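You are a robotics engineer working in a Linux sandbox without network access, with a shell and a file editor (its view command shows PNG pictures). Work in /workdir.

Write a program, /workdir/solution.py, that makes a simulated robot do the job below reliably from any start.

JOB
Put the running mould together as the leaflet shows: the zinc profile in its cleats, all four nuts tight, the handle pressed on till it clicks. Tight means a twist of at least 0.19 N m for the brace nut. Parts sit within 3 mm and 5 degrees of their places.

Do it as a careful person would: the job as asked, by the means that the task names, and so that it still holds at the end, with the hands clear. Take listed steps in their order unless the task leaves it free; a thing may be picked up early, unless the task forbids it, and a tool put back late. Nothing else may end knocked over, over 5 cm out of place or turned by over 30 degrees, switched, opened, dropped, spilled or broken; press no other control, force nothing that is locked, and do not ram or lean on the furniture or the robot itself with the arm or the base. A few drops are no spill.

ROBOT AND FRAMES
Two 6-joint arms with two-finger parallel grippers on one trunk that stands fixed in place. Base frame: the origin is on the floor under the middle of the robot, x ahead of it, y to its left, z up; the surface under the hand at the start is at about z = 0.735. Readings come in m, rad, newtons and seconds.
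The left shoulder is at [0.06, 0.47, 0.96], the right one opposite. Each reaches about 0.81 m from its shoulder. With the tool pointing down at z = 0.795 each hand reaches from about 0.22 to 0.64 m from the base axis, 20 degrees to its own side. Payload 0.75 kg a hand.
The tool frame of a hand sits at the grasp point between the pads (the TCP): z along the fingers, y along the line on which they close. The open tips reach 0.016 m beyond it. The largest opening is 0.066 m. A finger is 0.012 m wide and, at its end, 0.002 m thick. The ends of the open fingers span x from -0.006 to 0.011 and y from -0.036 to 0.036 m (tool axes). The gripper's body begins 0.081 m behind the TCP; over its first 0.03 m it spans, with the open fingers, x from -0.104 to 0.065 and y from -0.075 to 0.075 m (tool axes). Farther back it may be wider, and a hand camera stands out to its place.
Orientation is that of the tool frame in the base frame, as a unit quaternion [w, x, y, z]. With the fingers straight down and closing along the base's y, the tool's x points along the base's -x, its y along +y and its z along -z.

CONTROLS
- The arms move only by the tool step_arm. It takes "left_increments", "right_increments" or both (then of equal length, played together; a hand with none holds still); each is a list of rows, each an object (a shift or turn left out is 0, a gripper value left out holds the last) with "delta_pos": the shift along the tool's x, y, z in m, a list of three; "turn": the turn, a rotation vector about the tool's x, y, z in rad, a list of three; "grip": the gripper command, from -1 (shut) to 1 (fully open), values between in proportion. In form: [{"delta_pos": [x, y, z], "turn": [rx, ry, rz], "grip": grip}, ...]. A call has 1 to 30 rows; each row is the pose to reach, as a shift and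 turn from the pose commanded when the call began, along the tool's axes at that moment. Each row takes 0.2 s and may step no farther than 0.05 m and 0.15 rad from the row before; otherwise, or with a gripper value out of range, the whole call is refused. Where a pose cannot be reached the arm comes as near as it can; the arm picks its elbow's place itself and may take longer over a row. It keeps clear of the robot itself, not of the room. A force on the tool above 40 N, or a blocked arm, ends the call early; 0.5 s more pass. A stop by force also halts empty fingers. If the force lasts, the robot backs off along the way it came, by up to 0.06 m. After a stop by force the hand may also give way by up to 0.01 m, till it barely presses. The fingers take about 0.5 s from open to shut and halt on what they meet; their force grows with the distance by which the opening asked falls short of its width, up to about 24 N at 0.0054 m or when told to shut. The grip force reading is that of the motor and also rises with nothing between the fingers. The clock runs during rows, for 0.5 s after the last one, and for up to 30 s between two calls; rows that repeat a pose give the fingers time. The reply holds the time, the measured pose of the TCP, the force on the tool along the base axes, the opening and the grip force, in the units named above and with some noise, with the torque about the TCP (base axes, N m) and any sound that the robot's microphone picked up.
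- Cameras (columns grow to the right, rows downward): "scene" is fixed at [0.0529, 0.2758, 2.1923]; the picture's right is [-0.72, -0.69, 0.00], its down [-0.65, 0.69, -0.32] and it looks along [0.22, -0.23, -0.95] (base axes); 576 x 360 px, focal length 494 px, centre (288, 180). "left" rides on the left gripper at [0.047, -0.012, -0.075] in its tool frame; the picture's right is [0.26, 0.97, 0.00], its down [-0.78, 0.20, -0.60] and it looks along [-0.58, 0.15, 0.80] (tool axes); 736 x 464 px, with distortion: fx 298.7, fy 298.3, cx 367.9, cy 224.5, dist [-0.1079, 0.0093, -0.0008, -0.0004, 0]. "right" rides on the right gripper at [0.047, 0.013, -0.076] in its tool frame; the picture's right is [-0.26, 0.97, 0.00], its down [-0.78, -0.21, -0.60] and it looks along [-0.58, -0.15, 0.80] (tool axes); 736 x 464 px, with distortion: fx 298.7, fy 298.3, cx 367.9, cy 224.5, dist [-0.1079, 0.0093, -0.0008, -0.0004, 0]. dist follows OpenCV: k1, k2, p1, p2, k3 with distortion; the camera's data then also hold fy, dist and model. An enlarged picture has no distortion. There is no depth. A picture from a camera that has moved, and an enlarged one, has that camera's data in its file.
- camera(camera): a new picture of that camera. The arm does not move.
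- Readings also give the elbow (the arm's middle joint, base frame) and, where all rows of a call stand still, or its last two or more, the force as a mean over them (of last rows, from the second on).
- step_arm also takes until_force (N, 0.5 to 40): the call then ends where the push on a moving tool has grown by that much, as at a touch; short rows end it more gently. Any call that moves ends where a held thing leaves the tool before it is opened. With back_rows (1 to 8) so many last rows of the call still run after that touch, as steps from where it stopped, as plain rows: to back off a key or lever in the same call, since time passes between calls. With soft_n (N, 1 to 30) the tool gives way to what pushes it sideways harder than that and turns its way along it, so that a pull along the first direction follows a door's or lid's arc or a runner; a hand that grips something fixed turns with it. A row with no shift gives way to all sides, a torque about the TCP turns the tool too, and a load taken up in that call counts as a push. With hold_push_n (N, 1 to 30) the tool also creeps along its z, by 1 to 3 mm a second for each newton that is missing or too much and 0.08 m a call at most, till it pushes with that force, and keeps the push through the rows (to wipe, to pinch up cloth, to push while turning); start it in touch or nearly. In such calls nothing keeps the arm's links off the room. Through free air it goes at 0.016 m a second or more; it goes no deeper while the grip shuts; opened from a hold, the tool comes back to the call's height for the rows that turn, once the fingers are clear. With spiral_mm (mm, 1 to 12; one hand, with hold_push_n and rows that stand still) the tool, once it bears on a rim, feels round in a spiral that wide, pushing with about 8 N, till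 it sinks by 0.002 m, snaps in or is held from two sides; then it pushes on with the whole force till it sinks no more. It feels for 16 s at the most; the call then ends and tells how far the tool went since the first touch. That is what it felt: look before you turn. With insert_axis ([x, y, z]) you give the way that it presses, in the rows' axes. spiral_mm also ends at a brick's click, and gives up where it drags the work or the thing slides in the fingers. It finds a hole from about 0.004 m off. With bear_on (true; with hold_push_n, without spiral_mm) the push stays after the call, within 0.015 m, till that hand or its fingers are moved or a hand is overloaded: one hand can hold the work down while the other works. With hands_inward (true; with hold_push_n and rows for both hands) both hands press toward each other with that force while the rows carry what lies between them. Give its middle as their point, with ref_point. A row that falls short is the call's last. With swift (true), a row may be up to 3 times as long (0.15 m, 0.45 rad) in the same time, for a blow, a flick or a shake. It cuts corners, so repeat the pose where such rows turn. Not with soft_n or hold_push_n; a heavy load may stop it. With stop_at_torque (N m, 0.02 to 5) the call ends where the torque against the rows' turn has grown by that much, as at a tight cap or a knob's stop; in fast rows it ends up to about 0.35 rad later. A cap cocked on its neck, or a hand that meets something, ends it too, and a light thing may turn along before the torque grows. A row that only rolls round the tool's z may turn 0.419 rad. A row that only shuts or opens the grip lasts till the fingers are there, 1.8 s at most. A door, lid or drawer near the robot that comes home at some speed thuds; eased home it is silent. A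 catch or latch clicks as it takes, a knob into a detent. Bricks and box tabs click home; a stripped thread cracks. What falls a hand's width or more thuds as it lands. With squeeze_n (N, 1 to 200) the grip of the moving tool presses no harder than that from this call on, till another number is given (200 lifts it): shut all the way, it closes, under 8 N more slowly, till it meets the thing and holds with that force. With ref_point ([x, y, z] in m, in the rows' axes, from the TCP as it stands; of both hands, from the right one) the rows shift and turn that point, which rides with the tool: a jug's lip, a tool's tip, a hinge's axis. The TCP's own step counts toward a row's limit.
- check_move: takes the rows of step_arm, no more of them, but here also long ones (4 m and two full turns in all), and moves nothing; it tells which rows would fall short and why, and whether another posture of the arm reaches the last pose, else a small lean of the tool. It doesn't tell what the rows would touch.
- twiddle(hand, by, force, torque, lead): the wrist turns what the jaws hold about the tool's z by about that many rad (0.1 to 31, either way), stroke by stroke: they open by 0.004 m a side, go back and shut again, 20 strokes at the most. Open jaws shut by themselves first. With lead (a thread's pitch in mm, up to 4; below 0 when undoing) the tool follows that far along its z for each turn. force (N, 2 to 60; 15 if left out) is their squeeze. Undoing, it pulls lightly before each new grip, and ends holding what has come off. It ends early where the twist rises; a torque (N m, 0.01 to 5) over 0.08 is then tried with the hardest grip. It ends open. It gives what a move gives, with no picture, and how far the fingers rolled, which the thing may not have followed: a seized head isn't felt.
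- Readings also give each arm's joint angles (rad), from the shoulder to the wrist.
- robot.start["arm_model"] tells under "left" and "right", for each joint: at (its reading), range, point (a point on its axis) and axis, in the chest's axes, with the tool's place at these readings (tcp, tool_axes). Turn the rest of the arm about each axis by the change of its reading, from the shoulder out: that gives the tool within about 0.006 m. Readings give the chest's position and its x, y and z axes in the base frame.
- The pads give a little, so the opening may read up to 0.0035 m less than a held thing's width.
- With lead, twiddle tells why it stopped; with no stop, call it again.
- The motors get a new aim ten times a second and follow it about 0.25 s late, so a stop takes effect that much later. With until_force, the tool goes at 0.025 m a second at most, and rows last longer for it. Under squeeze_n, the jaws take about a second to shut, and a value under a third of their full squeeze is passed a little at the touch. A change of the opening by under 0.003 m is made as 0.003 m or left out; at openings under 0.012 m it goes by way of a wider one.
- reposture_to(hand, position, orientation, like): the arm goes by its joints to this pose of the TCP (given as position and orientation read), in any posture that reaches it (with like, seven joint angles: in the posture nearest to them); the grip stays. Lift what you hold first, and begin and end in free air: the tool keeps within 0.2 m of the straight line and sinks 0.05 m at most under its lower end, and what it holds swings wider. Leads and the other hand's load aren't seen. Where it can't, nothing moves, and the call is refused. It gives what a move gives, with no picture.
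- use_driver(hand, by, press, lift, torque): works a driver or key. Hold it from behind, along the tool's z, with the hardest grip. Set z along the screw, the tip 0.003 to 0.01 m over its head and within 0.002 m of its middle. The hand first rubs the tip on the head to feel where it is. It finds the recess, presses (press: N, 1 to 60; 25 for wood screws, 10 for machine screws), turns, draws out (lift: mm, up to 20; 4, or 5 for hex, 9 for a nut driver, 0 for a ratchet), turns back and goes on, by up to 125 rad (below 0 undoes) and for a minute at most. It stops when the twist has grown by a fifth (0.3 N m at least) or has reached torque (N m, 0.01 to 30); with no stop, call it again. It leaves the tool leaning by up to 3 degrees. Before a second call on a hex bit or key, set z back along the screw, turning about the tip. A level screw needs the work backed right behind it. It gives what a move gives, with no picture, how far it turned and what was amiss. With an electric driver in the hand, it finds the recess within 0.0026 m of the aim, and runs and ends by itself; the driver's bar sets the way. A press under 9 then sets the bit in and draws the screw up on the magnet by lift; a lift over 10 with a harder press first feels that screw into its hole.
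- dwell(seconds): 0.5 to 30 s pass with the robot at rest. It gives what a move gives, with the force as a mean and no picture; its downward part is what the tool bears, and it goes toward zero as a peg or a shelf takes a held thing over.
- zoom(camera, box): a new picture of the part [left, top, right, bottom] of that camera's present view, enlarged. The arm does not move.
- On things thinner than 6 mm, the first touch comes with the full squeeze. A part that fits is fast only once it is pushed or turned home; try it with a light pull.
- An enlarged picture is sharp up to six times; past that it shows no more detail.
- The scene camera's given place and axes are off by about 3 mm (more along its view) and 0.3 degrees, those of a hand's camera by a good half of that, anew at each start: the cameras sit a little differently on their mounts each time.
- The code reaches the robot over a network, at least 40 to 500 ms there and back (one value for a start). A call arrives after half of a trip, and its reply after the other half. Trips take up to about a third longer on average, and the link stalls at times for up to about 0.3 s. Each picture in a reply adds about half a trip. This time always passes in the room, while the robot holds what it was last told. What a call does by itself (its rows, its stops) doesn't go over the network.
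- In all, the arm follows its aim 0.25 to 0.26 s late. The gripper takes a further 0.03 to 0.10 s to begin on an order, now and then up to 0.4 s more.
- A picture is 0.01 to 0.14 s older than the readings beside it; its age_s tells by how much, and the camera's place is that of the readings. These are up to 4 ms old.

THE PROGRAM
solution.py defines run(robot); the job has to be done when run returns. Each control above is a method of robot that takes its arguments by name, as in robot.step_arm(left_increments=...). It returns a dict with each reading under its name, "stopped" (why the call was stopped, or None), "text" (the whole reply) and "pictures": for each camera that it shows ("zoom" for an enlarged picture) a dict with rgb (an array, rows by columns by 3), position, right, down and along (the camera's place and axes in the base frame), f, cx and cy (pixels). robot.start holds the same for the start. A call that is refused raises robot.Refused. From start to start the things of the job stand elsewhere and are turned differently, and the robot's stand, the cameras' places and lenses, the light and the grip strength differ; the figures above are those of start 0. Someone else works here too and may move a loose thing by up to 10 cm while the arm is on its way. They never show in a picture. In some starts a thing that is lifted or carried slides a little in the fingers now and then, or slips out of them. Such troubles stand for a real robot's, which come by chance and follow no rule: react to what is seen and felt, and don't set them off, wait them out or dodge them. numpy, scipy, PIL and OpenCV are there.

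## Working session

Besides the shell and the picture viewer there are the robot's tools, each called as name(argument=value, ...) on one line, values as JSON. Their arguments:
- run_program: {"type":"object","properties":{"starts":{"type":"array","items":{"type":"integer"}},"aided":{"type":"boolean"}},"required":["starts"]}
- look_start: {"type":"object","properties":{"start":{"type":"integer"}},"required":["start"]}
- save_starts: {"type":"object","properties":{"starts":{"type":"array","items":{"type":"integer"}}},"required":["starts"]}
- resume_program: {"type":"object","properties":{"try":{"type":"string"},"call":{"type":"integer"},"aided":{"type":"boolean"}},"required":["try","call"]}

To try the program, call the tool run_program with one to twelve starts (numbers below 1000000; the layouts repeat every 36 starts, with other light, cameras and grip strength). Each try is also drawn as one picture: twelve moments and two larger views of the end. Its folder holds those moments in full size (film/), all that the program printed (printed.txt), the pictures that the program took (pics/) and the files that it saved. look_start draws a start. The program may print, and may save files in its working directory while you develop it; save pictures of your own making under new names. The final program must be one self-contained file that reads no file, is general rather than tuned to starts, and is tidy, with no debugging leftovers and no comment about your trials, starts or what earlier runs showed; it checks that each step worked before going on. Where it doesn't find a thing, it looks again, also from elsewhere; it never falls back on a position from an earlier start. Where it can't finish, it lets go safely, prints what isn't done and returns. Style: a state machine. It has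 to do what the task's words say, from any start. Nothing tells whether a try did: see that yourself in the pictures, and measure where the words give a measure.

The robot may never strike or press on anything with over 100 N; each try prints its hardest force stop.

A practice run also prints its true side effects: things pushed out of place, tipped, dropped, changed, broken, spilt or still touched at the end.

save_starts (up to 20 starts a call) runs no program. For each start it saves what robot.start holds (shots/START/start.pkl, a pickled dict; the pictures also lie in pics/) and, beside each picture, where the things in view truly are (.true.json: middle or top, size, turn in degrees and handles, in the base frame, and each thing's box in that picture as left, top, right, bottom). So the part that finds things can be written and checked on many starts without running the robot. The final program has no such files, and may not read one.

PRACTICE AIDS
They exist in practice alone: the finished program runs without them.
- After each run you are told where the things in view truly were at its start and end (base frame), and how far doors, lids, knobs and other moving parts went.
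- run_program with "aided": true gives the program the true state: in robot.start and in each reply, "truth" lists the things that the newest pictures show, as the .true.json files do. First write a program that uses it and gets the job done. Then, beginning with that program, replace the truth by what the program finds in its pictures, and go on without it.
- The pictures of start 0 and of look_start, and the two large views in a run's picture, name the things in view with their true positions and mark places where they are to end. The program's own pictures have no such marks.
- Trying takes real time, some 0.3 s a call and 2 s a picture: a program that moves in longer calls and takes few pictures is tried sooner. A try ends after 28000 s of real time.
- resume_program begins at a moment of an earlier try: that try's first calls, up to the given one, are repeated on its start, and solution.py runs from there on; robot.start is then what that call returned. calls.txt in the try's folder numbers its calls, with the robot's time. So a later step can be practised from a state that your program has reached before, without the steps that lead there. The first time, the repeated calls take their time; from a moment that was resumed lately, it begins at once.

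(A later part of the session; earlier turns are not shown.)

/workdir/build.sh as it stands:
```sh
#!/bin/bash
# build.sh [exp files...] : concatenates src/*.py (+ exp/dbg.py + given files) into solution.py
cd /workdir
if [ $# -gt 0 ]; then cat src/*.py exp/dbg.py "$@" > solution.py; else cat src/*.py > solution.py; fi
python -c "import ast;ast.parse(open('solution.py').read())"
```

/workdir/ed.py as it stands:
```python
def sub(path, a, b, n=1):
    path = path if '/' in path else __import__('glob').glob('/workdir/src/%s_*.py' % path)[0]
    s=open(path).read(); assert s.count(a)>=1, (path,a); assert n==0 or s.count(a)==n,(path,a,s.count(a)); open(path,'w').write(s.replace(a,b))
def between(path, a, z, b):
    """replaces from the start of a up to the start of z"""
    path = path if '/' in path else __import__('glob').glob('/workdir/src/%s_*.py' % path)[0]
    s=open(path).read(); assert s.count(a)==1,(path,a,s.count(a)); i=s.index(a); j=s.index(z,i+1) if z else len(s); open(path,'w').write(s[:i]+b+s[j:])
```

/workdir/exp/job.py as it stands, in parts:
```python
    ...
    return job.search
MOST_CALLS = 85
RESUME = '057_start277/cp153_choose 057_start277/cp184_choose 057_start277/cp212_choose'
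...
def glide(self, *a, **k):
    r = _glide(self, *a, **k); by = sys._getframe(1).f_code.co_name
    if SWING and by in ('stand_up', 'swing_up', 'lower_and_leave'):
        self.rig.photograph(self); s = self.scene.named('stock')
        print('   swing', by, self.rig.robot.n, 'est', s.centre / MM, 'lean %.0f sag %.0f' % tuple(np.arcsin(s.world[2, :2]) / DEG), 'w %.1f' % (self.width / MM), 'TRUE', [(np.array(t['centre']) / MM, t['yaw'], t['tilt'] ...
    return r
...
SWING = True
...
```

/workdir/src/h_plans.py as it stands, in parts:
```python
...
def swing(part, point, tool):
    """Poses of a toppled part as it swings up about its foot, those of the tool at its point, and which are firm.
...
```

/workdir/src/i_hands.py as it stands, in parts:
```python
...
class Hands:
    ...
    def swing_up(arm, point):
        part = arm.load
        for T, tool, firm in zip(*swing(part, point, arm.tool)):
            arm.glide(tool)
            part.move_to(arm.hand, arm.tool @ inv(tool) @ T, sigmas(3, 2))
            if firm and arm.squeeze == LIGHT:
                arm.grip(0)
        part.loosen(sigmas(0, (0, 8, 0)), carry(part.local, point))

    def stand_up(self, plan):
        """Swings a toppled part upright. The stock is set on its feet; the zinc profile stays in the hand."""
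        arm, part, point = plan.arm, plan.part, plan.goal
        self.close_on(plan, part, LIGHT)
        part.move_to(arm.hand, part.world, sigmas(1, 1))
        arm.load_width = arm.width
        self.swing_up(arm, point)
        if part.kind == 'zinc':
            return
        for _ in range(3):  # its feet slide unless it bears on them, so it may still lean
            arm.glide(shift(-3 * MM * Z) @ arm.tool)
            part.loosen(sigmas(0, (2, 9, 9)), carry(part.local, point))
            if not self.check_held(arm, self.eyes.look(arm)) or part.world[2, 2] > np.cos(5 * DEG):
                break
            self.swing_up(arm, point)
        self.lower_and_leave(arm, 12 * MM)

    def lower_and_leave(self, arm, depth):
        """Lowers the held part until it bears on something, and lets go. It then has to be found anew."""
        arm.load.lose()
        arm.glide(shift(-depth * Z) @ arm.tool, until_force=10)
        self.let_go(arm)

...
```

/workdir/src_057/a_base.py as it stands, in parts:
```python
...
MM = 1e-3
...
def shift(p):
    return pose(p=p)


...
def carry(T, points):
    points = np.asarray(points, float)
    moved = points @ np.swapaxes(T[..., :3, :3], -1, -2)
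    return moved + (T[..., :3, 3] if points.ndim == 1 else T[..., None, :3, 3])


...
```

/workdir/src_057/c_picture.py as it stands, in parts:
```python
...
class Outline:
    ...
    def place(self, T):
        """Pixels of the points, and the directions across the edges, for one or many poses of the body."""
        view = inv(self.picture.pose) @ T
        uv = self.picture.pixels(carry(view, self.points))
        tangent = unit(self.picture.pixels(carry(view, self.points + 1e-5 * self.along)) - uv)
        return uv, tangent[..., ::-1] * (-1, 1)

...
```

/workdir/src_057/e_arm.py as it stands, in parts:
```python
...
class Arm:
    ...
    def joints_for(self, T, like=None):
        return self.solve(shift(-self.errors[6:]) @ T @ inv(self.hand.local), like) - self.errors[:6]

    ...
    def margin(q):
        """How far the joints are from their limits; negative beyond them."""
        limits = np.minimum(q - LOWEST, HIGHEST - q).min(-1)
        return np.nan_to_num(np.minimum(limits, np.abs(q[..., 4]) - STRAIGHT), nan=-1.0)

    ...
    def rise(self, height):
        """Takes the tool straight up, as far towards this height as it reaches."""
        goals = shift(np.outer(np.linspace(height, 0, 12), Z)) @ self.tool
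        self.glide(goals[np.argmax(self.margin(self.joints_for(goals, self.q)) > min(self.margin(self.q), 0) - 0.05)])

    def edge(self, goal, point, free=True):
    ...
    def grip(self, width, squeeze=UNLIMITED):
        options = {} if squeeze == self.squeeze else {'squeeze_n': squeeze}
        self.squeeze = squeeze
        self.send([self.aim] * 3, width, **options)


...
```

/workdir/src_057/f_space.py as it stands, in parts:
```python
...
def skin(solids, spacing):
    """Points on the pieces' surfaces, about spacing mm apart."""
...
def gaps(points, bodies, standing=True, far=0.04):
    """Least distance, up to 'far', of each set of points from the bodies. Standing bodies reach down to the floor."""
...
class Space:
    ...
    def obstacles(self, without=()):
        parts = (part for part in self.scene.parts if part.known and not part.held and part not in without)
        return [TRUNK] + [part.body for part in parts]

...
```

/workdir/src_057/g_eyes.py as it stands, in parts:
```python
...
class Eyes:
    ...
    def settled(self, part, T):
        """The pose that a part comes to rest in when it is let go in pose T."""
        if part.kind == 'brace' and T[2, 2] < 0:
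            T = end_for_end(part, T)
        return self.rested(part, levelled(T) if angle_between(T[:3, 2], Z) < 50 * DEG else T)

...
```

```bash
cd /workdir && cut -c1-200 runs/060_start277/log.txt | grep -v NEWPLACE | head -70
```

```text
RESUME 057_start277/cp184_choose
== choose call 184 t 421 cpu 0
   PLAN raise stock right 4.0 [   0. -100.   97.] slant 6 [ 2.5  0.  12.5]
== stand_up call 184 t 421 cpu 1
      pic 187 r f298 boar:0.90 stoc:0.80 zinc:0.65
      pic 189 r f298 boar:0.91 stoc:0.78 zinc:0.66
   grip 193 w 5.3 tips [ 545.9 -405.2  766.2] f [0.3 0.2 2.1]
   closed stand_up 193 62.8 5.3
   swing swing_up 195 est [ 580.1 -364.7  766.4] lean 87 sag 1 w 5.3 TRUE [(array([ 574., -365.,  766.]), -74.0, 87)]
   swing swing_up 197 est [ 581.  -364.8  771.7] lean 87 sag 1 w 5.5 TRUE [(array([ 574., -365.,  768.]), -74.0, 81)]
   swing swing_up 199 est [ 583.  -362.9  778.6] lean 77 sag 1 w 5.5 TRUE [(array([ 576., -364.,  775.]), -74.0, 71)]
   swing swing_up 201 est [ 587.8 -362.2  784.9] lean 67 sag 1 w 5.5 TRUE [(array([ 580., -363.,  781.]), -74.0, 62)]
   swing swing_up 203 est [ 592.6 -359.8  788.9] lean 58 sag 1 w 5.5 TRUE [(array([ 584., -360.,  786.]), -73.0, 54)]
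   swing swing_up 205 est [ 599.3 -357.8  791.8] lean 48 sag 0 w 5.5 TRUE [(array([ 590., -357.,  790.]), -71.0, 46)]
   swing swing_up 207 est [ 606.7 -354.9  793.4] lean 38 sag 0 w 5.7 TRUE [(array([ 597., -354.,  793.]), -69.0, 40)]
   swing swing_up 209 est [ 614.4 -352.1  793.6] lean 28 sag 0 w 5.7 TRUE [(array([ 606., -350.,  793.]), -67.0, 35)]
   swing swing_up 211 est [ 623.2 -350.7  794.4] lean 19 sag 0 w 5.9 TRUE [(array([ 615., -348.,  795.]), -63.0, 30)]
   swing swing_up 213 est [ 632.9 -344.7  797. ] lean 10 sag 0 w 5.7 TRUE [(array([ 624., -344.,  796.]), -63.0, 19)]
   swing stand_up 215 est [ 625.  -346.9  794.7] lean 0 sag 0 w 5.7 TRUE [(array([ 624., -344.,  796.]), -63.0, 20)]
      pic 216 r f298 boar:0.85 stoc:0.85 leaf:0.96
   swing swing_up 218 est [ 630.2 -343.7  796.8] lean 20 sag -0 w 5.7 TRUE [(array([ 624., -344.,  796.]), -63.0, 20)]
   swing swing_up 220 est [ 633.  -341.9  797.1] lean 20 sag -0 w 5.7 TRUE [(array([ 625., -343.,  797.]), -63.0, 18)]
   swing swing_up 222 est [ 635.  -341.1  797.1] lean 18 sag -0 w 5.5 TRUE [(array([ 627., -342.,  797.]), -63.0, 16)]
   swing swing_up 224 est [ 636.8 -340.5  796.9] lean 15 sag -0 w 5.5 TRUE [(array([ 629., -342.,  797.]), -62.0, 13)]
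   swing swing_up 226 est [ 638.7 -339.9  796.9] lean 13 sag -0 w 5.5 TRUE [(array([ 630., -341.,  797.]), -62.0, 11)]
   swing swing_up 228 est [ 640.3 -338.8  797. ] lean 11 sag -0 w 5.5 TRUE [(array([ 632., -340.,  798.]), -62.0, 9)]
   swing swing_up 230 est [ 642.  -338.2  797. ] lean 9 sag -0 w 5.3 TRUE [(array([ 633., -339.,  798.]), -62.0, 7)]
   swing swing_up 232 est [ 644.4 -337.1  796.9] lean 7 sag -0 w 5.3 TRUE [(array([ 635., -339.,  798.]), -62.0, 5)]
   swing swing_up 234 est [ 647.6 -335.5  795.7] lean 5 sag -0 w 5.5 TRUE [(array([ 637., -337.,  798.]), -61.0, 2)]
   at 234 glide:834 < glide:3050 < swing_up:2194 < stand_up:2214 < stand_up:2713
Setback in stand_up: out of the right hand's reach
== recover call 234 t 470 cpu 2
   at 234 glide:834 < glide:3050 < rise:840 < free_hands:2826 < recover:2832
Setback in recover: out of the right hand's reach
== recover call 234 t 470 cpu 2
   at 234 glide:834 < glide:3050 < rise:840 < free_hands:2826 < recover:2832
Setback in recover: out of the right hand's reach
== recover call 234 t 470 cpu 2
   at 234 glide:834 < glide:3050 < rise:840 < free_hands:2826 < recover:2832
Setback in recover: out of the right hand's reach
== recover call 234 t 470 cpu 2
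   at 234 glide:834 < glide:3050 < rise:840 < free_hands:2826 < recover:2832
Setback in recover: out of the right hand's reach
== recover call 234 t 470 cpu 2
   at 234 glide:834 < glide:3050 < rise:840 < free_hands:2826 < recover:2832
Setback in recover: out of the right hand's reach
== recover call 234 t 470 cpu 2
   at 234 glide:834 < glide:3050 < rise:840 < free_hands:2826 < recover:2832
Setback in recover: out of the right hand's reach
== recover call 234 t 470 cpu 2
   at 234 glide:834 < glide:3050 < rise:840 < free_hands:2826 < recover:2832
Setback in recover: out of the right hand's reach
== recover call 234 t 470 cpu 2
   at 234 glide:834 < glide:3050 < rise:840 < free_hands:2826 < recover:2832
Setback in recover: out of the right hand's reach
== recover call 234 t 470 cpu 2
   at 234 glide:834 < glide:3050 < rise:840 < free_hands:2826 < recover:2832
Setback in recover: out of the right hand's reach
== recover call 234 t 470 cpu 2
   at 234 glide:834 < glide:3050 < rise:840 < free_hands:2826 < recover:2832
Setback in recover: out of the right hand's reach
== recover call 234 t 470 cpu 2
   at 234 glide:834 < glide:3050 < rise:840 < free_hands:2826 < recover:2832
Setback in recover: out of the right hand's reach
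== recover call 234 t 470 cpu 2
   at 234 glide:834 < glide:3050 < rise:840 < free_hands:2826 < recover:2832
Setback in recover: out of the right hand's reach
== recover call 234 t 470 cpu 2
   at 234 glide:834 < glide:3050 < rise:840 < free_hands:2826 < recover:2832
Setback in recover: out of the right hand's reach
```

```bash
cd /workdir && python - <<'E'
from ed import *
sub('e', '''        self.glide(goals[np.argmax(self.margin(self.joints_for(goals, self.q)) > min(self.margin(self.q), 0) - 0.05)])
''', '''        reached = self.margin(self.joints_for(goals, self.q)) > np.clip(self.margin(self.q), -0.09, 0) - 0.05
        if reached.any():
            self.glide(goals[reached.argmax()])
''')
sub('i', '''        for T, tool, firm in zip(*swing(part, point, arm.tool)):
            arm.glide(tool)
''', '''        for T, tool, firm in zip(*swing(part, point, arm.tool)):
            if arm.margin(arm.joints_for(tool, arm.q)) < -0.12:
                break
            arm.glide(tool)
''')
sub('/workdir/exp/job.py', "MOST_CALLS = 85", "MOST_CALLS = 260")
sub('/workdir/exp/job.py', "    if SWING and by in ('stand_up', 'swing_up', 'lower_and_leave'):", "    if SWING and by in ('stand_up', 'lower_and_leave'):")
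E
./build.sh exp/job.py
```

```text
(no output)
```

resume_program(try="057_start277", call=153, aided=true)

```text
start 277: the program ran to its end; ended at 885 s after 261 calls; force stops 0; side effects: none; picture: runs/061_start277/film.png
truly, at the start (base frame, m): stock middle [0.586, -0.36, 0.797], turned -90.0 degrees; zinc profile middle [0.506, -0.335, 0.795], turned -90.0 degrees; pillar middle [0.536, 0.371, 0.774], turned -95.0 degrees; long brace middle [0.595, 0.26, 0.757], turned -89.0 degrees; pillar middle [0.447, -0.086, 0.774], turned -78.0 degrees; short brace middle [0.535, 0.26, 0.757], turned -92.0 degrees; brace nut middle [0.453, 0.407, 0.752], turned 81.0 degrees; brace nut middle [0.671, 0.267, 0.752], turned 69.0 degrees; brace nut middle [0.587, -0.188, 0.752], turned -77.0 degrees; brace nut middle [0.427, -0.473, 0.752], turned 35.0 degrees; red handle middle [0.423, -0.234, 0.758], turned -49.0 degrees; slipper middle [0.495, 0.03, 0.797], turned -90.0 degrees; running mould work board middle [0.5, -0.04, 0.749], turned -90.0 degrees
truly, at the end (base frame, m): stock middle [0.657, -0.325, 0.795], turned -66.0 degrees; zinc profile middle [0.503, -0.335, 0.795], turned -90.0 degrees; pillar middle [0.536, 0.371, 0.774], turned -95.0 degrees; long brace middle [0.595, 0.26, 0.757], turned -89.0 degrees; pillar middle [0.34, 0.348, 0.774], turned -4.0 degrees; short brace middle [0.535, 0.26, 0.757], turned -92.0 degrees; brace nut middle [0.453, 0.407, 0.752], turned 81.0 degrees; brace nut middle [0.671, 0.267, 0.752], turned 69.0 degrees; brace nut middle [0.587, -0.188, 0.752], turned -77.0 degrees; brace nut middle [0.427, -0.473, 0.752], turned 35.0 degrees; red handle middle [0.42, -0.23, 0.758], turned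 -48.0 degrees; running mould work board middle [0.5, -0.04, 0.749], turned -90.0 degrees; slipper middle [0.417, 0.076, 0.797], turned -90.0 degrees; leaflet middle [0.809, -0.057, 0.868], turned -89.0 degrees
CRASH cap
```

```bash
cd /workdir && cut -c1-200 runs/061_start277/log.txt | grep -v "NEWPLACE\|^    [a-z]* .*tilt" | head -120
```

```text
RESUME 057_start277/cp153_choose
== choose call 153 t 341 cpu 1
   PLAN raise stock right 6.6 [   0. -100.   97.] slant 8 [ 6.  0. 13.]
== stand_up call 153 t 341 cpu 1
      pic 156 r f298 boar:0.99 stoc:0.81 zinc:0.49 nut:1.00 nut:0.79
      pic 158 r f298 boar:0.98 stoc:0.86 zinc:0.51 nut:0.88 nut:0.85
   grip 161 w 5.3 tips [ 521.1 -392.2  793.2] f [-3.3 -1.3  3.2]
   closed stand_up 161 62.8 5.3
   swing stand_up 173 est [ 607.6 -364.6  800.1] lean 1 sag -0 w 5.5 TRUE [(array([ 599., -363.,  809.]), -88.0, 2)]
      pic 174 r f298 boar:0.75 stoc:0.88 leaf:0.97 nut:0.85
   [175] STOPPED step_arm: stopped in row 3 (right hand): the force on the tool changed by as much as was asked; the commanded pose now lies on the row's line, as far along as the tool got
   swing lower_and_leave 176 est [ 605.6 -363.2  809.6] lean 0 sag 2 w 5.5 TRUE [(array([ 599., -364.,  812.]), -89.0, 4)]
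   TRUE [([0.551, -0.364, 0.777], -89.0, 67)]
   hangs [ 605.6 -363.2  809.6] tilt 2 w 18.3
== choose call 179 t 378 cpu 2
== search call 179 t 378 cpu 2
      pic 182 r f298 boar:0.61 leaf:0.94 zinc:0.23 slip:0.69 long:0.93 shor:0.83 nut:0.97
      pic 184 r f298 boar:0.62 leaf:1.00 zinc:0.80 nut:0.85
      pic 186 r f298 boar:0.73 leaf:1.00 zinc:0.65 hand:0.95
== choose call 186 t 390 cpu 27
   PLAN raise stock right 7.5 [   0. -158.   97.] slant 1 [2.5 0.  9. ]
== stand_up call 186 t 390 cpu 27
      pic 189 r f298 boar:0.70 stoc:0.78 zinc:0.10 nut:0.83
      pic 191 r f298 boar:0.76 stoc:0.77 zinc:0.21
   grip 194 w 5.3 tips [ 518.9 -451.6  787.6] f [-0.8 -0.3  3.2]
   closed stand_up 194 62.8 5.3
   swing stand_up 206 est [ 601.5 -362.2  785.5] lean -1 sag -0 w 6.1 TRUE [(array([ 595., -360.,  796.]), -72.0, 35)]
      pic 207 r f298 boar:0.56 stoc:0.51 leaf:0.65
   swing stand_up 219 est [ 617.6 -359.3  787.7] lean -1 sag 0 w 6.3 TRUE [(array([ 614., -353.,  799.]), -63.0, 28)]
      pic 220 r f298 boar:0.66 stoc:0.53 leaf:0.56
   swing stand_up 226 est [ 622.8 -352.4  798.5] lean 12 sag -1 w 5.7 TRUE [(array([ 618., -351.,  802.]), -62.0, 24)]
      pic 227 r f298 boar:0.72 stoc:0.84 leaf:0.48
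   [229] STOPPED step_arm: stopped in row 2 (right hand): the force on the tool changed by as much as was asked; the commanded pose now lies on the row's line, as far along as the tool got
   swing lower_and_leave 230 est [ 623.5 -349.9  796.8] lean 23 sag 0 w 5.3 TRUE [(array([ 618., -350.,  802.]), -62.0, 23)]
   TRUE [([0.605, -0.355, 0.761], -61.0, 90)]
   hangs [ 623.5 -349.9  796.8] tilt 23 w 18.3
== choose call 233 t 475 cpu 29
== search call 233 t 475 cpu 29
      pic 236 r f298 boar:0.64 leaf:0.77 zinc:0.11 slip:0.72 long:0.93 shor:0.87 nut:0.95
      pic 238 r f298 boar:0.62 leaf:1.00 zinc:0.08 nut:0.88
      pic 240 r f298 boar:0.54 leaf:0.90 zinc:0.20 pill:0.79 hand:0.23
      pic 243 l f298 boar:0.99 leaf:0.71 slip:0.89 long:0.99 shor:1.00 pill:1.00 pill:1.00 nut:0.81 nut:0.95
      pic 245 l f298 boar:0.93 leaf:0.93 slip:0.89 long:0.82 shor:0.87 stoc:0.80 pill:1.00 hand:0.49 nut:0.86 nut:0.97 nut:0.73
      pic 247 l f298 boar:0.98 leaf:0.63 long:0.99 slip:0.98 shor:1.00 stoc:0.83 pill:1.00 nut:0.85
      pic 249 l f298 boar:1.00 long:0.99 shor:1.00 pill:0.88
      pic 251 l f298 boar:1.00 leaf:0.84 slip:1.00 long:0.81 shor:0.90 pill:1.00 nut:0.81
      pic 253 l f298 boar:0.99 leaf:1.00 slip:1.00 long:0.90 shor:0.90 pill:1.00 nut:0.98 hand:0.59 nut:0.89
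      pic 255 l f298 boar:0.99 leaf:0.70 long:0.95 shor:0.81 nut:0.94
      pic 257 l f298 boar:0.90 leaf:0.86 slip:0.92 stoc:0.81 shor:0.95 pill:0.86 nut:0.92 nut:0.08
      pic 260 r f298 boar:0.76 leaf:0.76 slip:0.75 stoc:0.68 pill:0.94 hand:0.23 nut:0.94 nut:1.00
      pic 260 r f298 boar:0.76 leaf:0.76 slip:0.75 stoc:0.68 pill:0.94 hand:0.23 nut:0.94 nut:1.00
      pic 260 r f298 boar:0.76 leaf:0.76 slip:0.75 stoc:0.68 pill:0.94 hand:0.23 nut:0.94 nut:1.00
      pic 260 r f298 boar:0.76 leaf:0.76 slip:0.75 stoc:0.68 pill:0.94 hand:0.23 nut:0.94 nut:1.00
      pic 260 r f298 boar:0.76 leaf:0.76 slip:0.75 stoc:0.68 pill:0.94 hand:0.23 nut:0.94 nut:1.00
      pic 262 r f298 boar:0.91 leaf:0.99 slip:0.82 stoc:0.67 long:0.92 shor:0.92 pill:0.89 hand:0.15 pill:0.81 nut:0.92 nut:0.73 nut:0.82
      pic 264 r f298 boar:0.99 leaf:0.90 stoc:0.96 slip:0.85 nut:0.80
      pic 266 r f298 boar:0.71 leaf:1.00 stoc:0.84 nut:0.95
      pic 268 r f298 boar:0.74 leaf:0.96 stoc:0.67 hand:0.19 nut:0.96 nut:0.91
      pic 268 r f298 boar:0.74 leaf:0.96 stoc:0.67 hand:0.19 nut:0.96 nut:0.91
      pic 268 r f298 boar:0.74 leaf:0.96 stoc:0.67 hand:0.19 nut:0.96 nut:0.91
      pic 268 r f298 boar:0.74 leaf:0.96 stoc:0.67 hand:0.19 nut:0.96 nut:0.91
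      pic 268 r f298 boar:0.74 leaf:0.96 stoc:0.67 hand:0.19 nut:0.96 nut:0.91
      pic 270 r f298 boar:0.77 stoc:0.71 slip:0.77 pill:1.00 hand:0.13 nut:0.97
      pic 270 r f298 boar:0.77 stoc:0.71 slip:0.77 pill:1.00 hand:0.13 nut:0.97
      pic 270 r f298 boar:0.77 stoc:0.71 slip:0.77 pill:1.00 hand:0.13 nut:0.97
      pic 270 r f298 boar:0.77 stoc:0.71 slip:0.77 pill:1.00 hand:0.13 nut:0.97
      pic 270 r f298 boar:0.77 stoc:0.71 slip:0.77 pill:1.00 hand:0.13 nut:0.97
      pic 272 r f298 boar:0.66 stoc:0.80 leaf:0.82 hand:0.16
      pic 272 r f298 boar:0.66 stoc:0.80 leaf:0.82 hand:0.16
      pic 272 r f298 boar:0.66 stoc:0.80 leaf:0.82 hand:0.16
      pic 272 r f298 boar:0.66 stoc:0.80 leaf:0.82 hand:0.16
      pic 272 r f298 boar:0.66 stoc:0.80 leaf:0.82 hand:0.16
      pic 274 r f298 boar:0.99 leaf:0.85 slip:0.85 hand:0.19
== choose call 274 t 596 cpu 278
   PLAN raise stock right 4.4 [   0. -100.   97.] slant 23 [ 2.5  0.  12.5]
== stand_up call 274 t 596 cpu 279
      pic 278 r f298 boar:0.97 stoc:0.87 zinc:0.71 nut:0.81 nut:0.82
      pic 280 r f298 boar:0.88 stoc:0.90 zinc:0.57 nut:0.74 nut:0.87
   grip 283 w 5.3 tips [ 588.9 -401.3  759.6] f [-4.9 -1.5  2.6]
   closed stand_up 283 65.7 5.3
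   swing stand_up 295 est [ 657.7 -332.1  794.5] lean 1 sag 0 w 5.5 TRUE [(array([ 651., -330.,  795.]), -64.0, 6)]
      pic 296 r f298 boar:0.98 stoc:0.93 leaf:0.23 slip:0.80 nut:0.92
   swing stand_up 308 est [ 660.3 -328.1  793.2] lean 0 sag -1 w 5.5 TRUE [(array([ 655., -325.,  795.]), -66.0, 4)]
      pic 309 r f298 boar:0.98 stoc:0.95 leaf:0.04 slip:0.80
   swing lower_and_leave 311 est [ 660.7 -324.1  795.9] lean 1 sag 3 w 5.7 TRUE [(array([ 657., -325.,  795.]), -66.0, 4)]
   TRUE [([0.657, -0.325, 0.795], -66.0, 4)]
   hangs [ 660.7 -324.1  795.9] tilt 3 w 18.5
== choose call 314 t 686 cpu 280
== search call 314 t 686 cpu 280
      pic 316 r f298 boar:0.84 leaf:0.80 slip:0.65 long:0.93 shor:0.92 nut:0.97
      pic 318 r f298 boar:0.71 leaf:0.96 zinc:1.00 nut:0.90
      pic 320 r f298 boar:0.90 leaf:0.55 zinc:0.98 slip:0.75 pill:1.00 hand:0.23 nut:0.86
== choose call 320 t 701 cpu 347
   PLAN ferry slipper by left cost 1.2 from [424.3  13.9 744.9] tilt 0 to [423.9 151.  744.3] slants 8 8 w 65.7
== pick call 320 t 701 cpu 354
      pic 324 l f298 boar:1.00 slip:0.90 pill:0.98
      pic 326 l f298 boar:1.00 slip:0.91 pill:1.00
   grip 331 w 49.8 tips [369.9  14.7 752.5] f [-2.   1.2  4.3]
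   closed pick 331 49.8 18.5
      pic 333 l f298 boar:1.00 slip:0.86 pill:1.00
   PLAN ferry slipper by left cost 0.2 from [422.8  17.  781.7] tilt 1 to [423.9 151.  744.3] slants 8 8 w 49.8
== set_down call 333 t 753 cpu 355
      pic 336 l f298 boar:1.00 slip:0.91 pill:1.00
      pic 339 l f298 slip:0.92
      pic 343 l f298 boar:1.00 slip:0.90 pill:1.00
== choose call 343 t 767 cpu 355
   PLAN ferry slipper by left cost 0.9 from [424.5 150.7 744.2] tilt 0 to [423.8  46.  744.3] slants 7 8 w 62.8
== pick call 343 t 767 cpu 360
      pic 346 l f298 boar:1.00 slip:0.85 pill:1.00
      pic 348 l f298 boar:1.00 slip:0.87
   grip 352 w 49.8 tips [368.9 150.9 752.5] f [-3.7  4.1  2.2]
   closed pick 352 49.8 18.5
      pic 354 l f298 boar:1.00 slip:0.88 pill:1.00
   PLAN ferry slipper by left cost 0.2 from [421.1 151.9 786.7] tilt 1 to [423.8  46.  744.3] slants 8 7 w 49.8
== set_down call 354 t 784 cpu 360
      pic 357 l f298 boar:0.99 slip:0.85 pill:1.00
      pic 360 l f298 slip:0.91
      pic 367 l f298 boar:1.00 slip:0.88 pill:0.98
== choose call 367 t 801 cpu 361
   PLAN ferry slipper by left cost 0.9 from [423.9  44.9 744.3] tilt 0 to [423.8  76.  744.3] slants 7 8 w 62.8
```

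```bash
cd /workdir && python - <<'E'
from ed import *
sub('i', '''            self.swing_up(arm, point)
        self.lower_and_leave(arm, 12 * MM)
''', '''            self.swing_up(arm, point)
        self.find_footing(arm)
        self.lower_and_leave(arm, 0.03)

    def find_footing(self, arm):
        """Carries an upright part that has come to stand on a batten to the nearest free spot beside it."""
        part, board = arm.load, self.board
        T = self.eyes.settled(part, part.world)
        ways = np.outer(np.outer(np.arange(10, 45, 5), (1, -1)) * MM, T[:3, 0])
        bodies = [(board.solids[2:], board.world)] + self.space.obstacles([board])
        free = gaps(carry(shift(ways) @ T, skin(part.solids, 8)), bodies) > 4 * MM
        if part.place[2] - T[2, 3] > 5 * MM and free.any():
            arm.grip(0)
            arm.rise(4 * MM)
            arm.glide(shift(ways[free.argmax()]) @ arm.tool)
''')
sub('/workdir/exp/job.py', "MOST_CALLS = 260", "MOST_CALLS = 62")
sub('/workdir/exp/job.py', "by in ('stand_up', 'lower_and_leave'):", "by in ('stand_up', 'find_footing', 'lower_and_leave'):")
E
./build.sh exp/job.py
```

```text
(no output)
```

resume_program(try="057_start277", call=153, aided=true)

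```text
start 277: the program ran to its end; ended at 421 s after 63 calls; force stops 0; side effects: horse stock is still touched; picture: runs/062_start277/film.png
truly, at the start (base frame, m): stock middle [0.586, -0.36, 0.797], turned -90.0 degrees; zinc profile middle [0.506, -0.335, 0.795], turned -90.0 degrees; pillar middle [0.536, 0.371, 0.774], turned -95.0 degrees; long brace middle [0.595, 0.26, 0.757], turned -89.0 degrees; pillar middle [0.447, -0.086, 0.774], turned -78.0 degrees; short brace middle [0.535, 0.26, 0.757], turned -92.0 degrees; brace nut middle [0.453, 0.407, 0.752], turned 81.0 degrees; brace nut middle [0.671, 0.267, 0.752], turned 69.0 degrees; brace nut middle [0.587, -0.188, 0.752], turned -77.0 degrees; brace nut middle [0.427, -0.473, 0.752], turned 35.0 degrees; red handle middle [0.423, -0.234, 0.758], turned -49.0 degrees; slipper middle [0.495, 0.03, 0.797], turned -90.0 degrees; running mould work board middle [0.5, -0.04, 0.749], turned -90.0 degrees
truly, at the end (base frame, m): stock middle [0.415, -0.055, 0.806], turned -90.0 degrees; zinc profile middle [0.503, -0.335, 0.795], turned -90.0 degrees; pillar middle [0.536, 0.371, 0.774], turned -95.0 degrees; long brace middle [0.595, 0.26, 0.757], turned -89.0 degrees; pillar middle [0.341, -0.149, 0.774], turned -162.0 degrees; short brace middle [0.535, 0.26, 0.757], turned -92.0 degrees; brace nut middle [0.453, 0.407, 0.752], turned 81.0 degrees; brace nut middle [0.671, 0.267, 0.752], turned 69.0 degrees; brace nut middle [0.587, -0.188, 0.752], turned -77.0 degrees; brace nut middle [0.427, -0.473, 0.752], turned 35.0 degrees; red handle middle [0.423, -0.234, 0.758], turned -49.0 degrees; slipper middle [0.418, 0.016, 0.797], turned -90.0 degrees; running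 mould work board middle [0.5, -0.04, 0.749], turned -90.0 degrees; leaflet middle [0.809, -0.057, 0.868], turned -89.0 degrees
Setback in stand_up: out of the right hand's reach
CRASH cap
```

```bash
cd /workdir && cut -c1-200 runs/062_start277/log.txt | grep -v "NEWPLACE\|^    [a-z]* .*tilt" | head -70
```

```text
RESUME 057_start277/cp153_choose
== choose call 153 t 341 cpu 1
   PLAN raise stock right 6.6 [   0. -100.   97.] slant 8 [ 6.  0. 13.]
== stand_up call 153 t 341 cpu 2
      pic 156 r f298 boar:0.98 stoc:0.83 zinc:0.50 nut:0.96 nut:0.89
      pic 158 r f298 boar:0.98 stoc:0.88 zinc:0.51 nut:0.93 nut:0.81
   grip 162 w 5.3 tips [ 520.3 -392.3  792.7] f [-3.  -0.1  3.2]
   closed stand_up 162 62.8 5.3
   swing stand_up 174 est [ 608.2 -364.4  800.9] lean 1 sag -0 w 5.5 TRUE [(array([ 600., -363.,  809.]), -88.0, 2)]
      pic 175 r f298 boar:0.76 stoc:0.91 leaf:1.00 nut:0.83
   at 177 glide:834 < glide:3067 < find_footing:2232 < stand_up:2219 < stand_up:2730
Setback in stand_up: out of the right hand's reach
== recover call 177 t 376 cpu 3
== choose call 178 t 379 cpu 3
   PLAN fit stock by right cost 0.3 from [ 605.  -291.3  792.5] tilt 2 to [424.8  14.8 744.9] slants 7 5 w 4.8
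== fit call 178 t 379 cpu 3
      pic 182 l f298 boar:0.96 slip:0.90 leaf:0.74 stoc:0.89 long:0.84 shor:0.82 pill:1.00 hand:0.77 nut:1.00 nut:0.76
      pic 183 l f1121 slip:0.97 stoc:0.81 hand:0.94
      pic 184 r f298 boar:1.00 stoc:0.84 slip:0.77 leaf:0.85 long:0.98 shor:0.82 pill:1.00 hand:0.80 nut:0.75
   approach 184 [ 0.  -3.2 38.9 -0.2 -3.2 40.4] turn [-1.6  0.5 -0.3] q3 0.95 f [ 5.5  5.4 -1.9]
      pic 186 l f1126 slip:0.97 stoc:0.84
      pic 187 r f298 boar:0.99 stoc:0.84 slip:0.91 leaf:0.80 zinc:0.76 long:0.96 shor:0.82 pill:1.00 hand:0.83 nut:0.70
   line_up  187 [ 1.4  0.2 20.2  1.6  0.2 20.1] turn [ 0.1 -0.4  0.1] q3 1.03 f [ 9.1  9.5 -2.1]
      pic 192 l f1129 slip:0.99 stoc:0.83
      pic 193 r f298 boar:0.99 stoc:0.72 slip:0.94 leaf:0.81 zinc:0.81 long:0.96 pill:1.00 hand:0.91 nut:0.84
   line_up  193 [-0.4  0.3 12.7 -0.4  0.3 12.5] turn [ 0.2 -0.5 -0. ] q3 1.06 f [ 8.   7.9 -3. ]
      pic 195 l f1130 slip:0.98 stoc:0.82
      pic 196 r f298 boar:1.00 stoc:0.83 slip:0.94 leaf:0.78 zinc:0.79 long:0.96 pill:1.00 hand:0.86 nut:0.86
   enter    196 [ 0.4  0.6 12.3  0.2  0.6 12. ] turn [ 0.4 -0.6 -0.2] q3 1.07 f [ 8.1  7.9 -1.8]
      pic 198 l f1130 slip:0.99 stoc:0.81
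      pic 199 r f298 boar:1.00 stoc:0.82 slip:0.88 leaf:0.79 zinc:0.81 long:0.89 pill:1.00 hand:0.86 nut:0.92
   enter    199 [ 0.8  0.1 10.8  0.6  0.1 10.4] turn [ 0.5 -0.6 -0.2] q3 1.07 f [ 7.6  7.4 -2.6]
      pic 201 l f1120 slip:0.99 stoc:0.74
      pic 202 r f298 boar:0.99 stoc:0.83 slip:0.88 leaf:0.82 zinc:0.81 long:0.96 pill:1.00 hand:0.89 nut:0.96
   enter    202 [ 1.  -0.3  9.9  0.8 -0.3  9.3] turn [ 0.6 -0.9 -0.2] q3 1.08 f [8.3 6.5 2.5]
      pic 204 l f1131 slip:0.99 stoc:0.74
      pic 205 r f298 boar:0.99 stoc:0.84 slip:0.83 leaf:0.88 zinc:0.84 long:0.97 pill:1.00 hand:0.86 nut:0.85
   enter    205 [ 0.9 -0.3 10.1  0.8 -0.3  9.3] turn [ 0.9 -1.  -0.1] q3 1.09 f [9.2 6.6 3.7]
      pic 207 l f1123 slip:0.99 stoc:0.76
      pic 208 r f298 boar:1.00 stoc:0.82 slip:0.91 leaf:0.78 zinc:0.74 long:0.96 pill:1.00 hand:0.86 nut:0.95
   enter    208 [ 0.7 -0.3 10.1  0.7 -0.3  9.3] turn [ 0.9 -0.8 -0. ] q3 1.08 f [ -8.2 -10.4   3.8]
      pic 210 l f1123 slip:0.99 stoc:0.74
      pic 211 r f298 boar:1.00 stoc:0.84 slip:0.87 leaf:0.80 zinc:0.82 long:0.93 pill:1.00 hand:0.86 nut:0.87
   enter    211 [ 0.7 -0.3 10.2  0.7 -0.3  9.4] turn [ 0.9 -0.7 -0. ] q3 1.07 f [ -8.8 -10.8   3.8]
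      pic 213 l f1123 slip:0.99 stoc:0.74
      pic 214 r f298 boar:1.00 stoc:0.80 slip:0.85 leaf:0.86 zinc:0.79 long:0.96 pill:1.00 hand:0.92 nut:0.88
   enter    214 [ 0.8 -0.3 10.2  0.8 -0.3  9.3] turn [ 1.  -0.7 -0. ] q3 1.06 f [ -8.4 -10.9   3.4]
CRASH cap
END call 216 t 420 cpu 10 mem 135
```

```bash
cd /workdir && cat exp/job.py | head -60 && grep -n "def find_footing" -A45 src/i_hands.py && awk 'length>120' src/*.py | head && cat build.sh
```

```text
def wrap_state(name):
    f = getattr(Job, name)
    def g(self):
        robot = self.rig.robot
        if self.__dict__.get('resume'): return self.__dict__.pop('resume')
        print('== %s call %d t %.0f cpu %.0f' % (name, robot.n, robot.t, time.process_time()))
        if name in ('choose', 'fit', 'check', 'tighten', 'press', 'search', 'set_down', 'recover', 'inspect') and 'choose' not in vars(self): checkpoint(self, name)
        try: r = f(self)
        except (ValueError, IndexError):
            print('CRASH (caught)', traceback.format_exc()[-900:]); raise
        except Failed:
            print('   at', robot.n, ' < '.join('%s:%d' % (x.name, x.lineno) for x in traceback.extract_tb(sys.exc_info()[2])[:0:-1])); raise
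        p = self.plan
        if name in ('choose', 'pick') and p and r.__name__ in ('pick', 'slide', 'fit', 'set_down'):
            print('   PLAN %s %s by %s cost %.1f from' % (p.purpose, p.part.name, p.arm.side, p.cost), p.part.place / MM, 'tilt %.0f' % (angle_between(p.part.world[:3, 2], Z) / DEG), 'to', p.goal[:3, 3] / MM,
                  'slants %.0f %.0f' % tuple(angle_between((T @ p.grasp)[:3, 2], -Z) / DEG for T in (p.part.world, p.goal)), 'w %.1f' % (p.arm.width / MM))
        if name == 'choose' and p and r.__name__ == 'stand_up': print('   PLAN raise', p.part.name, p.arm.side, '%.1f' % p.cost, p.goal / MM, 'slant %.0f' % (angle_between((p.part.world @ p.grasp)[:3, 2], -Z) / DEG), carry(inv(p.grasp), p.goal) / MM)
        if name == 'stand_up':
            self.rig.photograph(self.rig.overhead); print('   TRUE', [(t['centre'], t['yaw'], t['tilt']) for t in robot.truth if p.part.name in t['name']])
        if name == 'stand_up': print('   hangs', p.part.centre / MM, 'tilt %.0f' % (angle_between(p.part.world[:3, 2], Z) / DEG), 'w %.1f' % (p.arm.width / MM))
        if name in ('survey', 'search'):
            for part in self.scene.parts: print('   ', part.name, part.known and part.centre / MM, 'tilt %.0f' % (angle_between(part.world[:3, 2], Z) / DEG))
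        return r
    g.__name__ = name; setattr(Job, name, g)
for name in 'survey search choose pick stand_up set_down slide fit check tighten press tick inspect recover rethink give_up'.split(): wrap_state(name)
def wrap(cls, name, after):
    f = getattr(cls, name)
    def g(self, *a, **k):
        r = f(self, *a, **k); after(self, r, sys._getframe(1).f_code.co_name); return r
    setattr(cls, name, g)
wrap(Fitting, 'watch', lambda s, r, by: print('   %-8s' % by, s.arm.rig.robot.n, s.misses().ravel() / MM, 'turn', offset(s.home, s.part.world)[3:] / DEG, 'q3 %.2f' % s.arm.q[2], 'f', s.arm.force))
wrap(Fitting, 'rest', lambda s, r, by: print('   rest', r is not None, s.misses().ravel() / MM, 'turn', offset(s.home, s.part.world)[3:] / DEG))
wrap(Fitting, 'shows_seated', lambda s, r, by: r or print('   NOTSEATED', s.arm.rig.robot.n))
wrap(Tightening, 'observe', lambda s, r, by: print('   nut', s.arm.rig.robot.n, s.fitting.misses().ravel() / MM, 'slipper', s.hands.slipper.place / MM, '%.1f' % (heading(s.hands.slipper.world) / DEG)))
wrap(Tightening, 'snug', lambda s, r, by: print('   snug', s.is_tight(), 'turned %.1f firm %.2f' % (s.fitting.turned, s.firm_for), 'w %.1f' % (s.arm.width / MM), ' '.join('%.0f' % (100 * t) for t in s.twists[-32:])))
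wrap(Planner, 'upright', lambda s, r, by: print('   upright', r[0].side, r[2] and 'hold w%.0f slant %.0f cost %.1f' % (r[2].width / MM, angle_between(r[2].grasp[:3, 2], -Z) / DEG, r[2].cost)))
wrap(Hands, 'close_on', lambda s, r, by: print('   closed', by, s.rig.robot.n, ' '.join('%.1f' % (a.width / MM) for a in s.rig.arms)))
wrap(Arm, 'grip', lambda s, r, by: by in ('close_on', 'stand_up') and print('   grip', s.rig.robot.n, 'w %.1f' % (s.width / MM), 'tips', carry(s.tool, TIPS) / MM, 'f', s.force))
wrap(Eyes, 'has_colour', lambda s, r, by: r or print('   NOCOLOUR', s.rig.robot.n))
wrap(Hands, 'press', lambda s, r, by: print('   pressed, clicks', s.rig.clicks))
wrap(Arm, 'settle', lambda s, r, by: r > 1.5 * MM and print('   [%d] UNSETTLED' % s.rig.robot.n, by, s.side, '%.1f' % (r / MM), 'f', s.force, 'lag', (s.q - s.aim - SAG) * 1000))
wrap(Arm, 'permits', lambda s, r, by: print('   permits', s.side, r))
_send = Arm.send
def send(self, aims, width=None, **o):
    r = _send(self, aims, width, **o)
    if 'hold_push_n' in o:
        h = self.scene.named('handle')
        print('   push', self.rig.robot.n, o['hold_push_n'], 'f', self.force, 'tips', (carry(self.tool, TIPS) - carry(h.world, (0, 0, .041))) / MM, 'tilt', turn_of(self.tool @ inv(DOWN))[:2] / DEG, 'w %.1f' % (self.width / MM), 'lag', (self.q - self.aim) * 1000)
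        if LOUD: print(r['text'][:330]); self.rig.enlarge(self.rig.other(self), carry(h.world, (0, 0, .03)), .04)
    return r
Arm.send = send
LOUD = False
def from_drop(job):
    name = job.__dict__.pop('extra')[2]
    job.steps = [s for s in job.steps if s.part == name]
    def choose():
        part = job.scene.named(name)
        if not part.known: return job.search
        if part.held:
118:    def find_footing(self, arm):
119-        """Carries an upright part that has come to stand on a batten to the nearest free spot beside it."""
120-        part, board = arm.load, self.board
121-        T = self.eyes.settled(part, part.world)
122-        ways = np.outer(np.outer(np.arange(10, 45, 5), (1, -1)) * MM, T[:3, 0])
123-        bodies = [(board.solids[2:], board.world)] + self.space.obstacles([board])
124-        free = gaps(carry(shift(ways) @ T, skin(part.solids, 8)), bodies) > 4 * MM
125-        if part.place[2] - T[2, 3] > 5 * MM and free.any():
126-            arm.grip(0)
127-            arm.rise(4 * MM)
128-            arm.glide(shift(ways[free.argmax()]) @ arm.tool)
129-
130-    def lower_and_leave(self, arm, depth):
131-        """Lowers the held part until it bears on something, and lets go. It then has to be found anew."""
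132-        arm.load.lose()
133-        arm.glide(shift(-depth * Z) @ arm.tool, until_force=10)
134-        self.let_go(arm)
135-
136-    @staticmethod
137-    def take(arm, part):
138-        """Ties the part to the hand, whose pads have centred and squared it."""
139-        local = inv(arm.tool) @ part.world
140-        normal = Z if part.round or on_edge(part) else X if part.kind in ('stock', 'zinc') else Y
141-        across = local[:3, :3] @ normal
142-        squared = unit(across * (X + Z if part.round else Y))
143-        local = shift(PADS[0]) @ pose(rotation(np.cross(across, squared))) @ shift(-PADS[0]) @ local
144-        nearest = carry(inv(local), PADS[0]) * (Z if part.round else 1 - normal) + on_edge(part) * part.middle * Z
145-        part.attach(arm.hand, shift(-carry(local, nearest)[1] * Y) @ local, sigmas((0.5, 0.6, 0.5), 0.4))
146-        part.loosen(SLIP, PADS[0])
147-        arm.load_width = arm.width
148-
149-    @staticmethod
150-    def let_go(arm, rise=0.06):
151-        arm.grip(min(arm.width + 13 * MM, OPEN))
152-        if abs(arm.tool[2, 1]) > 0.5:  # a finger is under the part
153-            arm.glide(arm.tool @ shift(-0.03 * Z))
154-        arm.rise(rise)
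155-
156-    def set_down(self, plan):
157-        arm, part = plan.arm, plan.part
158-
159-        def tool_for(height):
160-            return shift(height * Z) @ self.eyes.rested(part, plan.goal) @ inv(part.local)
161-
162-        self.hover(arm, tool_for(0), 0.06)
163-        part.loosen(2 * SLIP, PADS[0])
#!/bin/bash
# build.sh [exp files...] : concatenates src/*.py (+ exp/dbg.py + given files) into solution.py
cd /workdir
if [ $# -gt 0 ]; then cat src/*.py exp/dbg.py "$@" > solution.py; else cat src/*.py > solution.py; fi
python -c "import ast;ast.parse(open('solution.py').read())"
```

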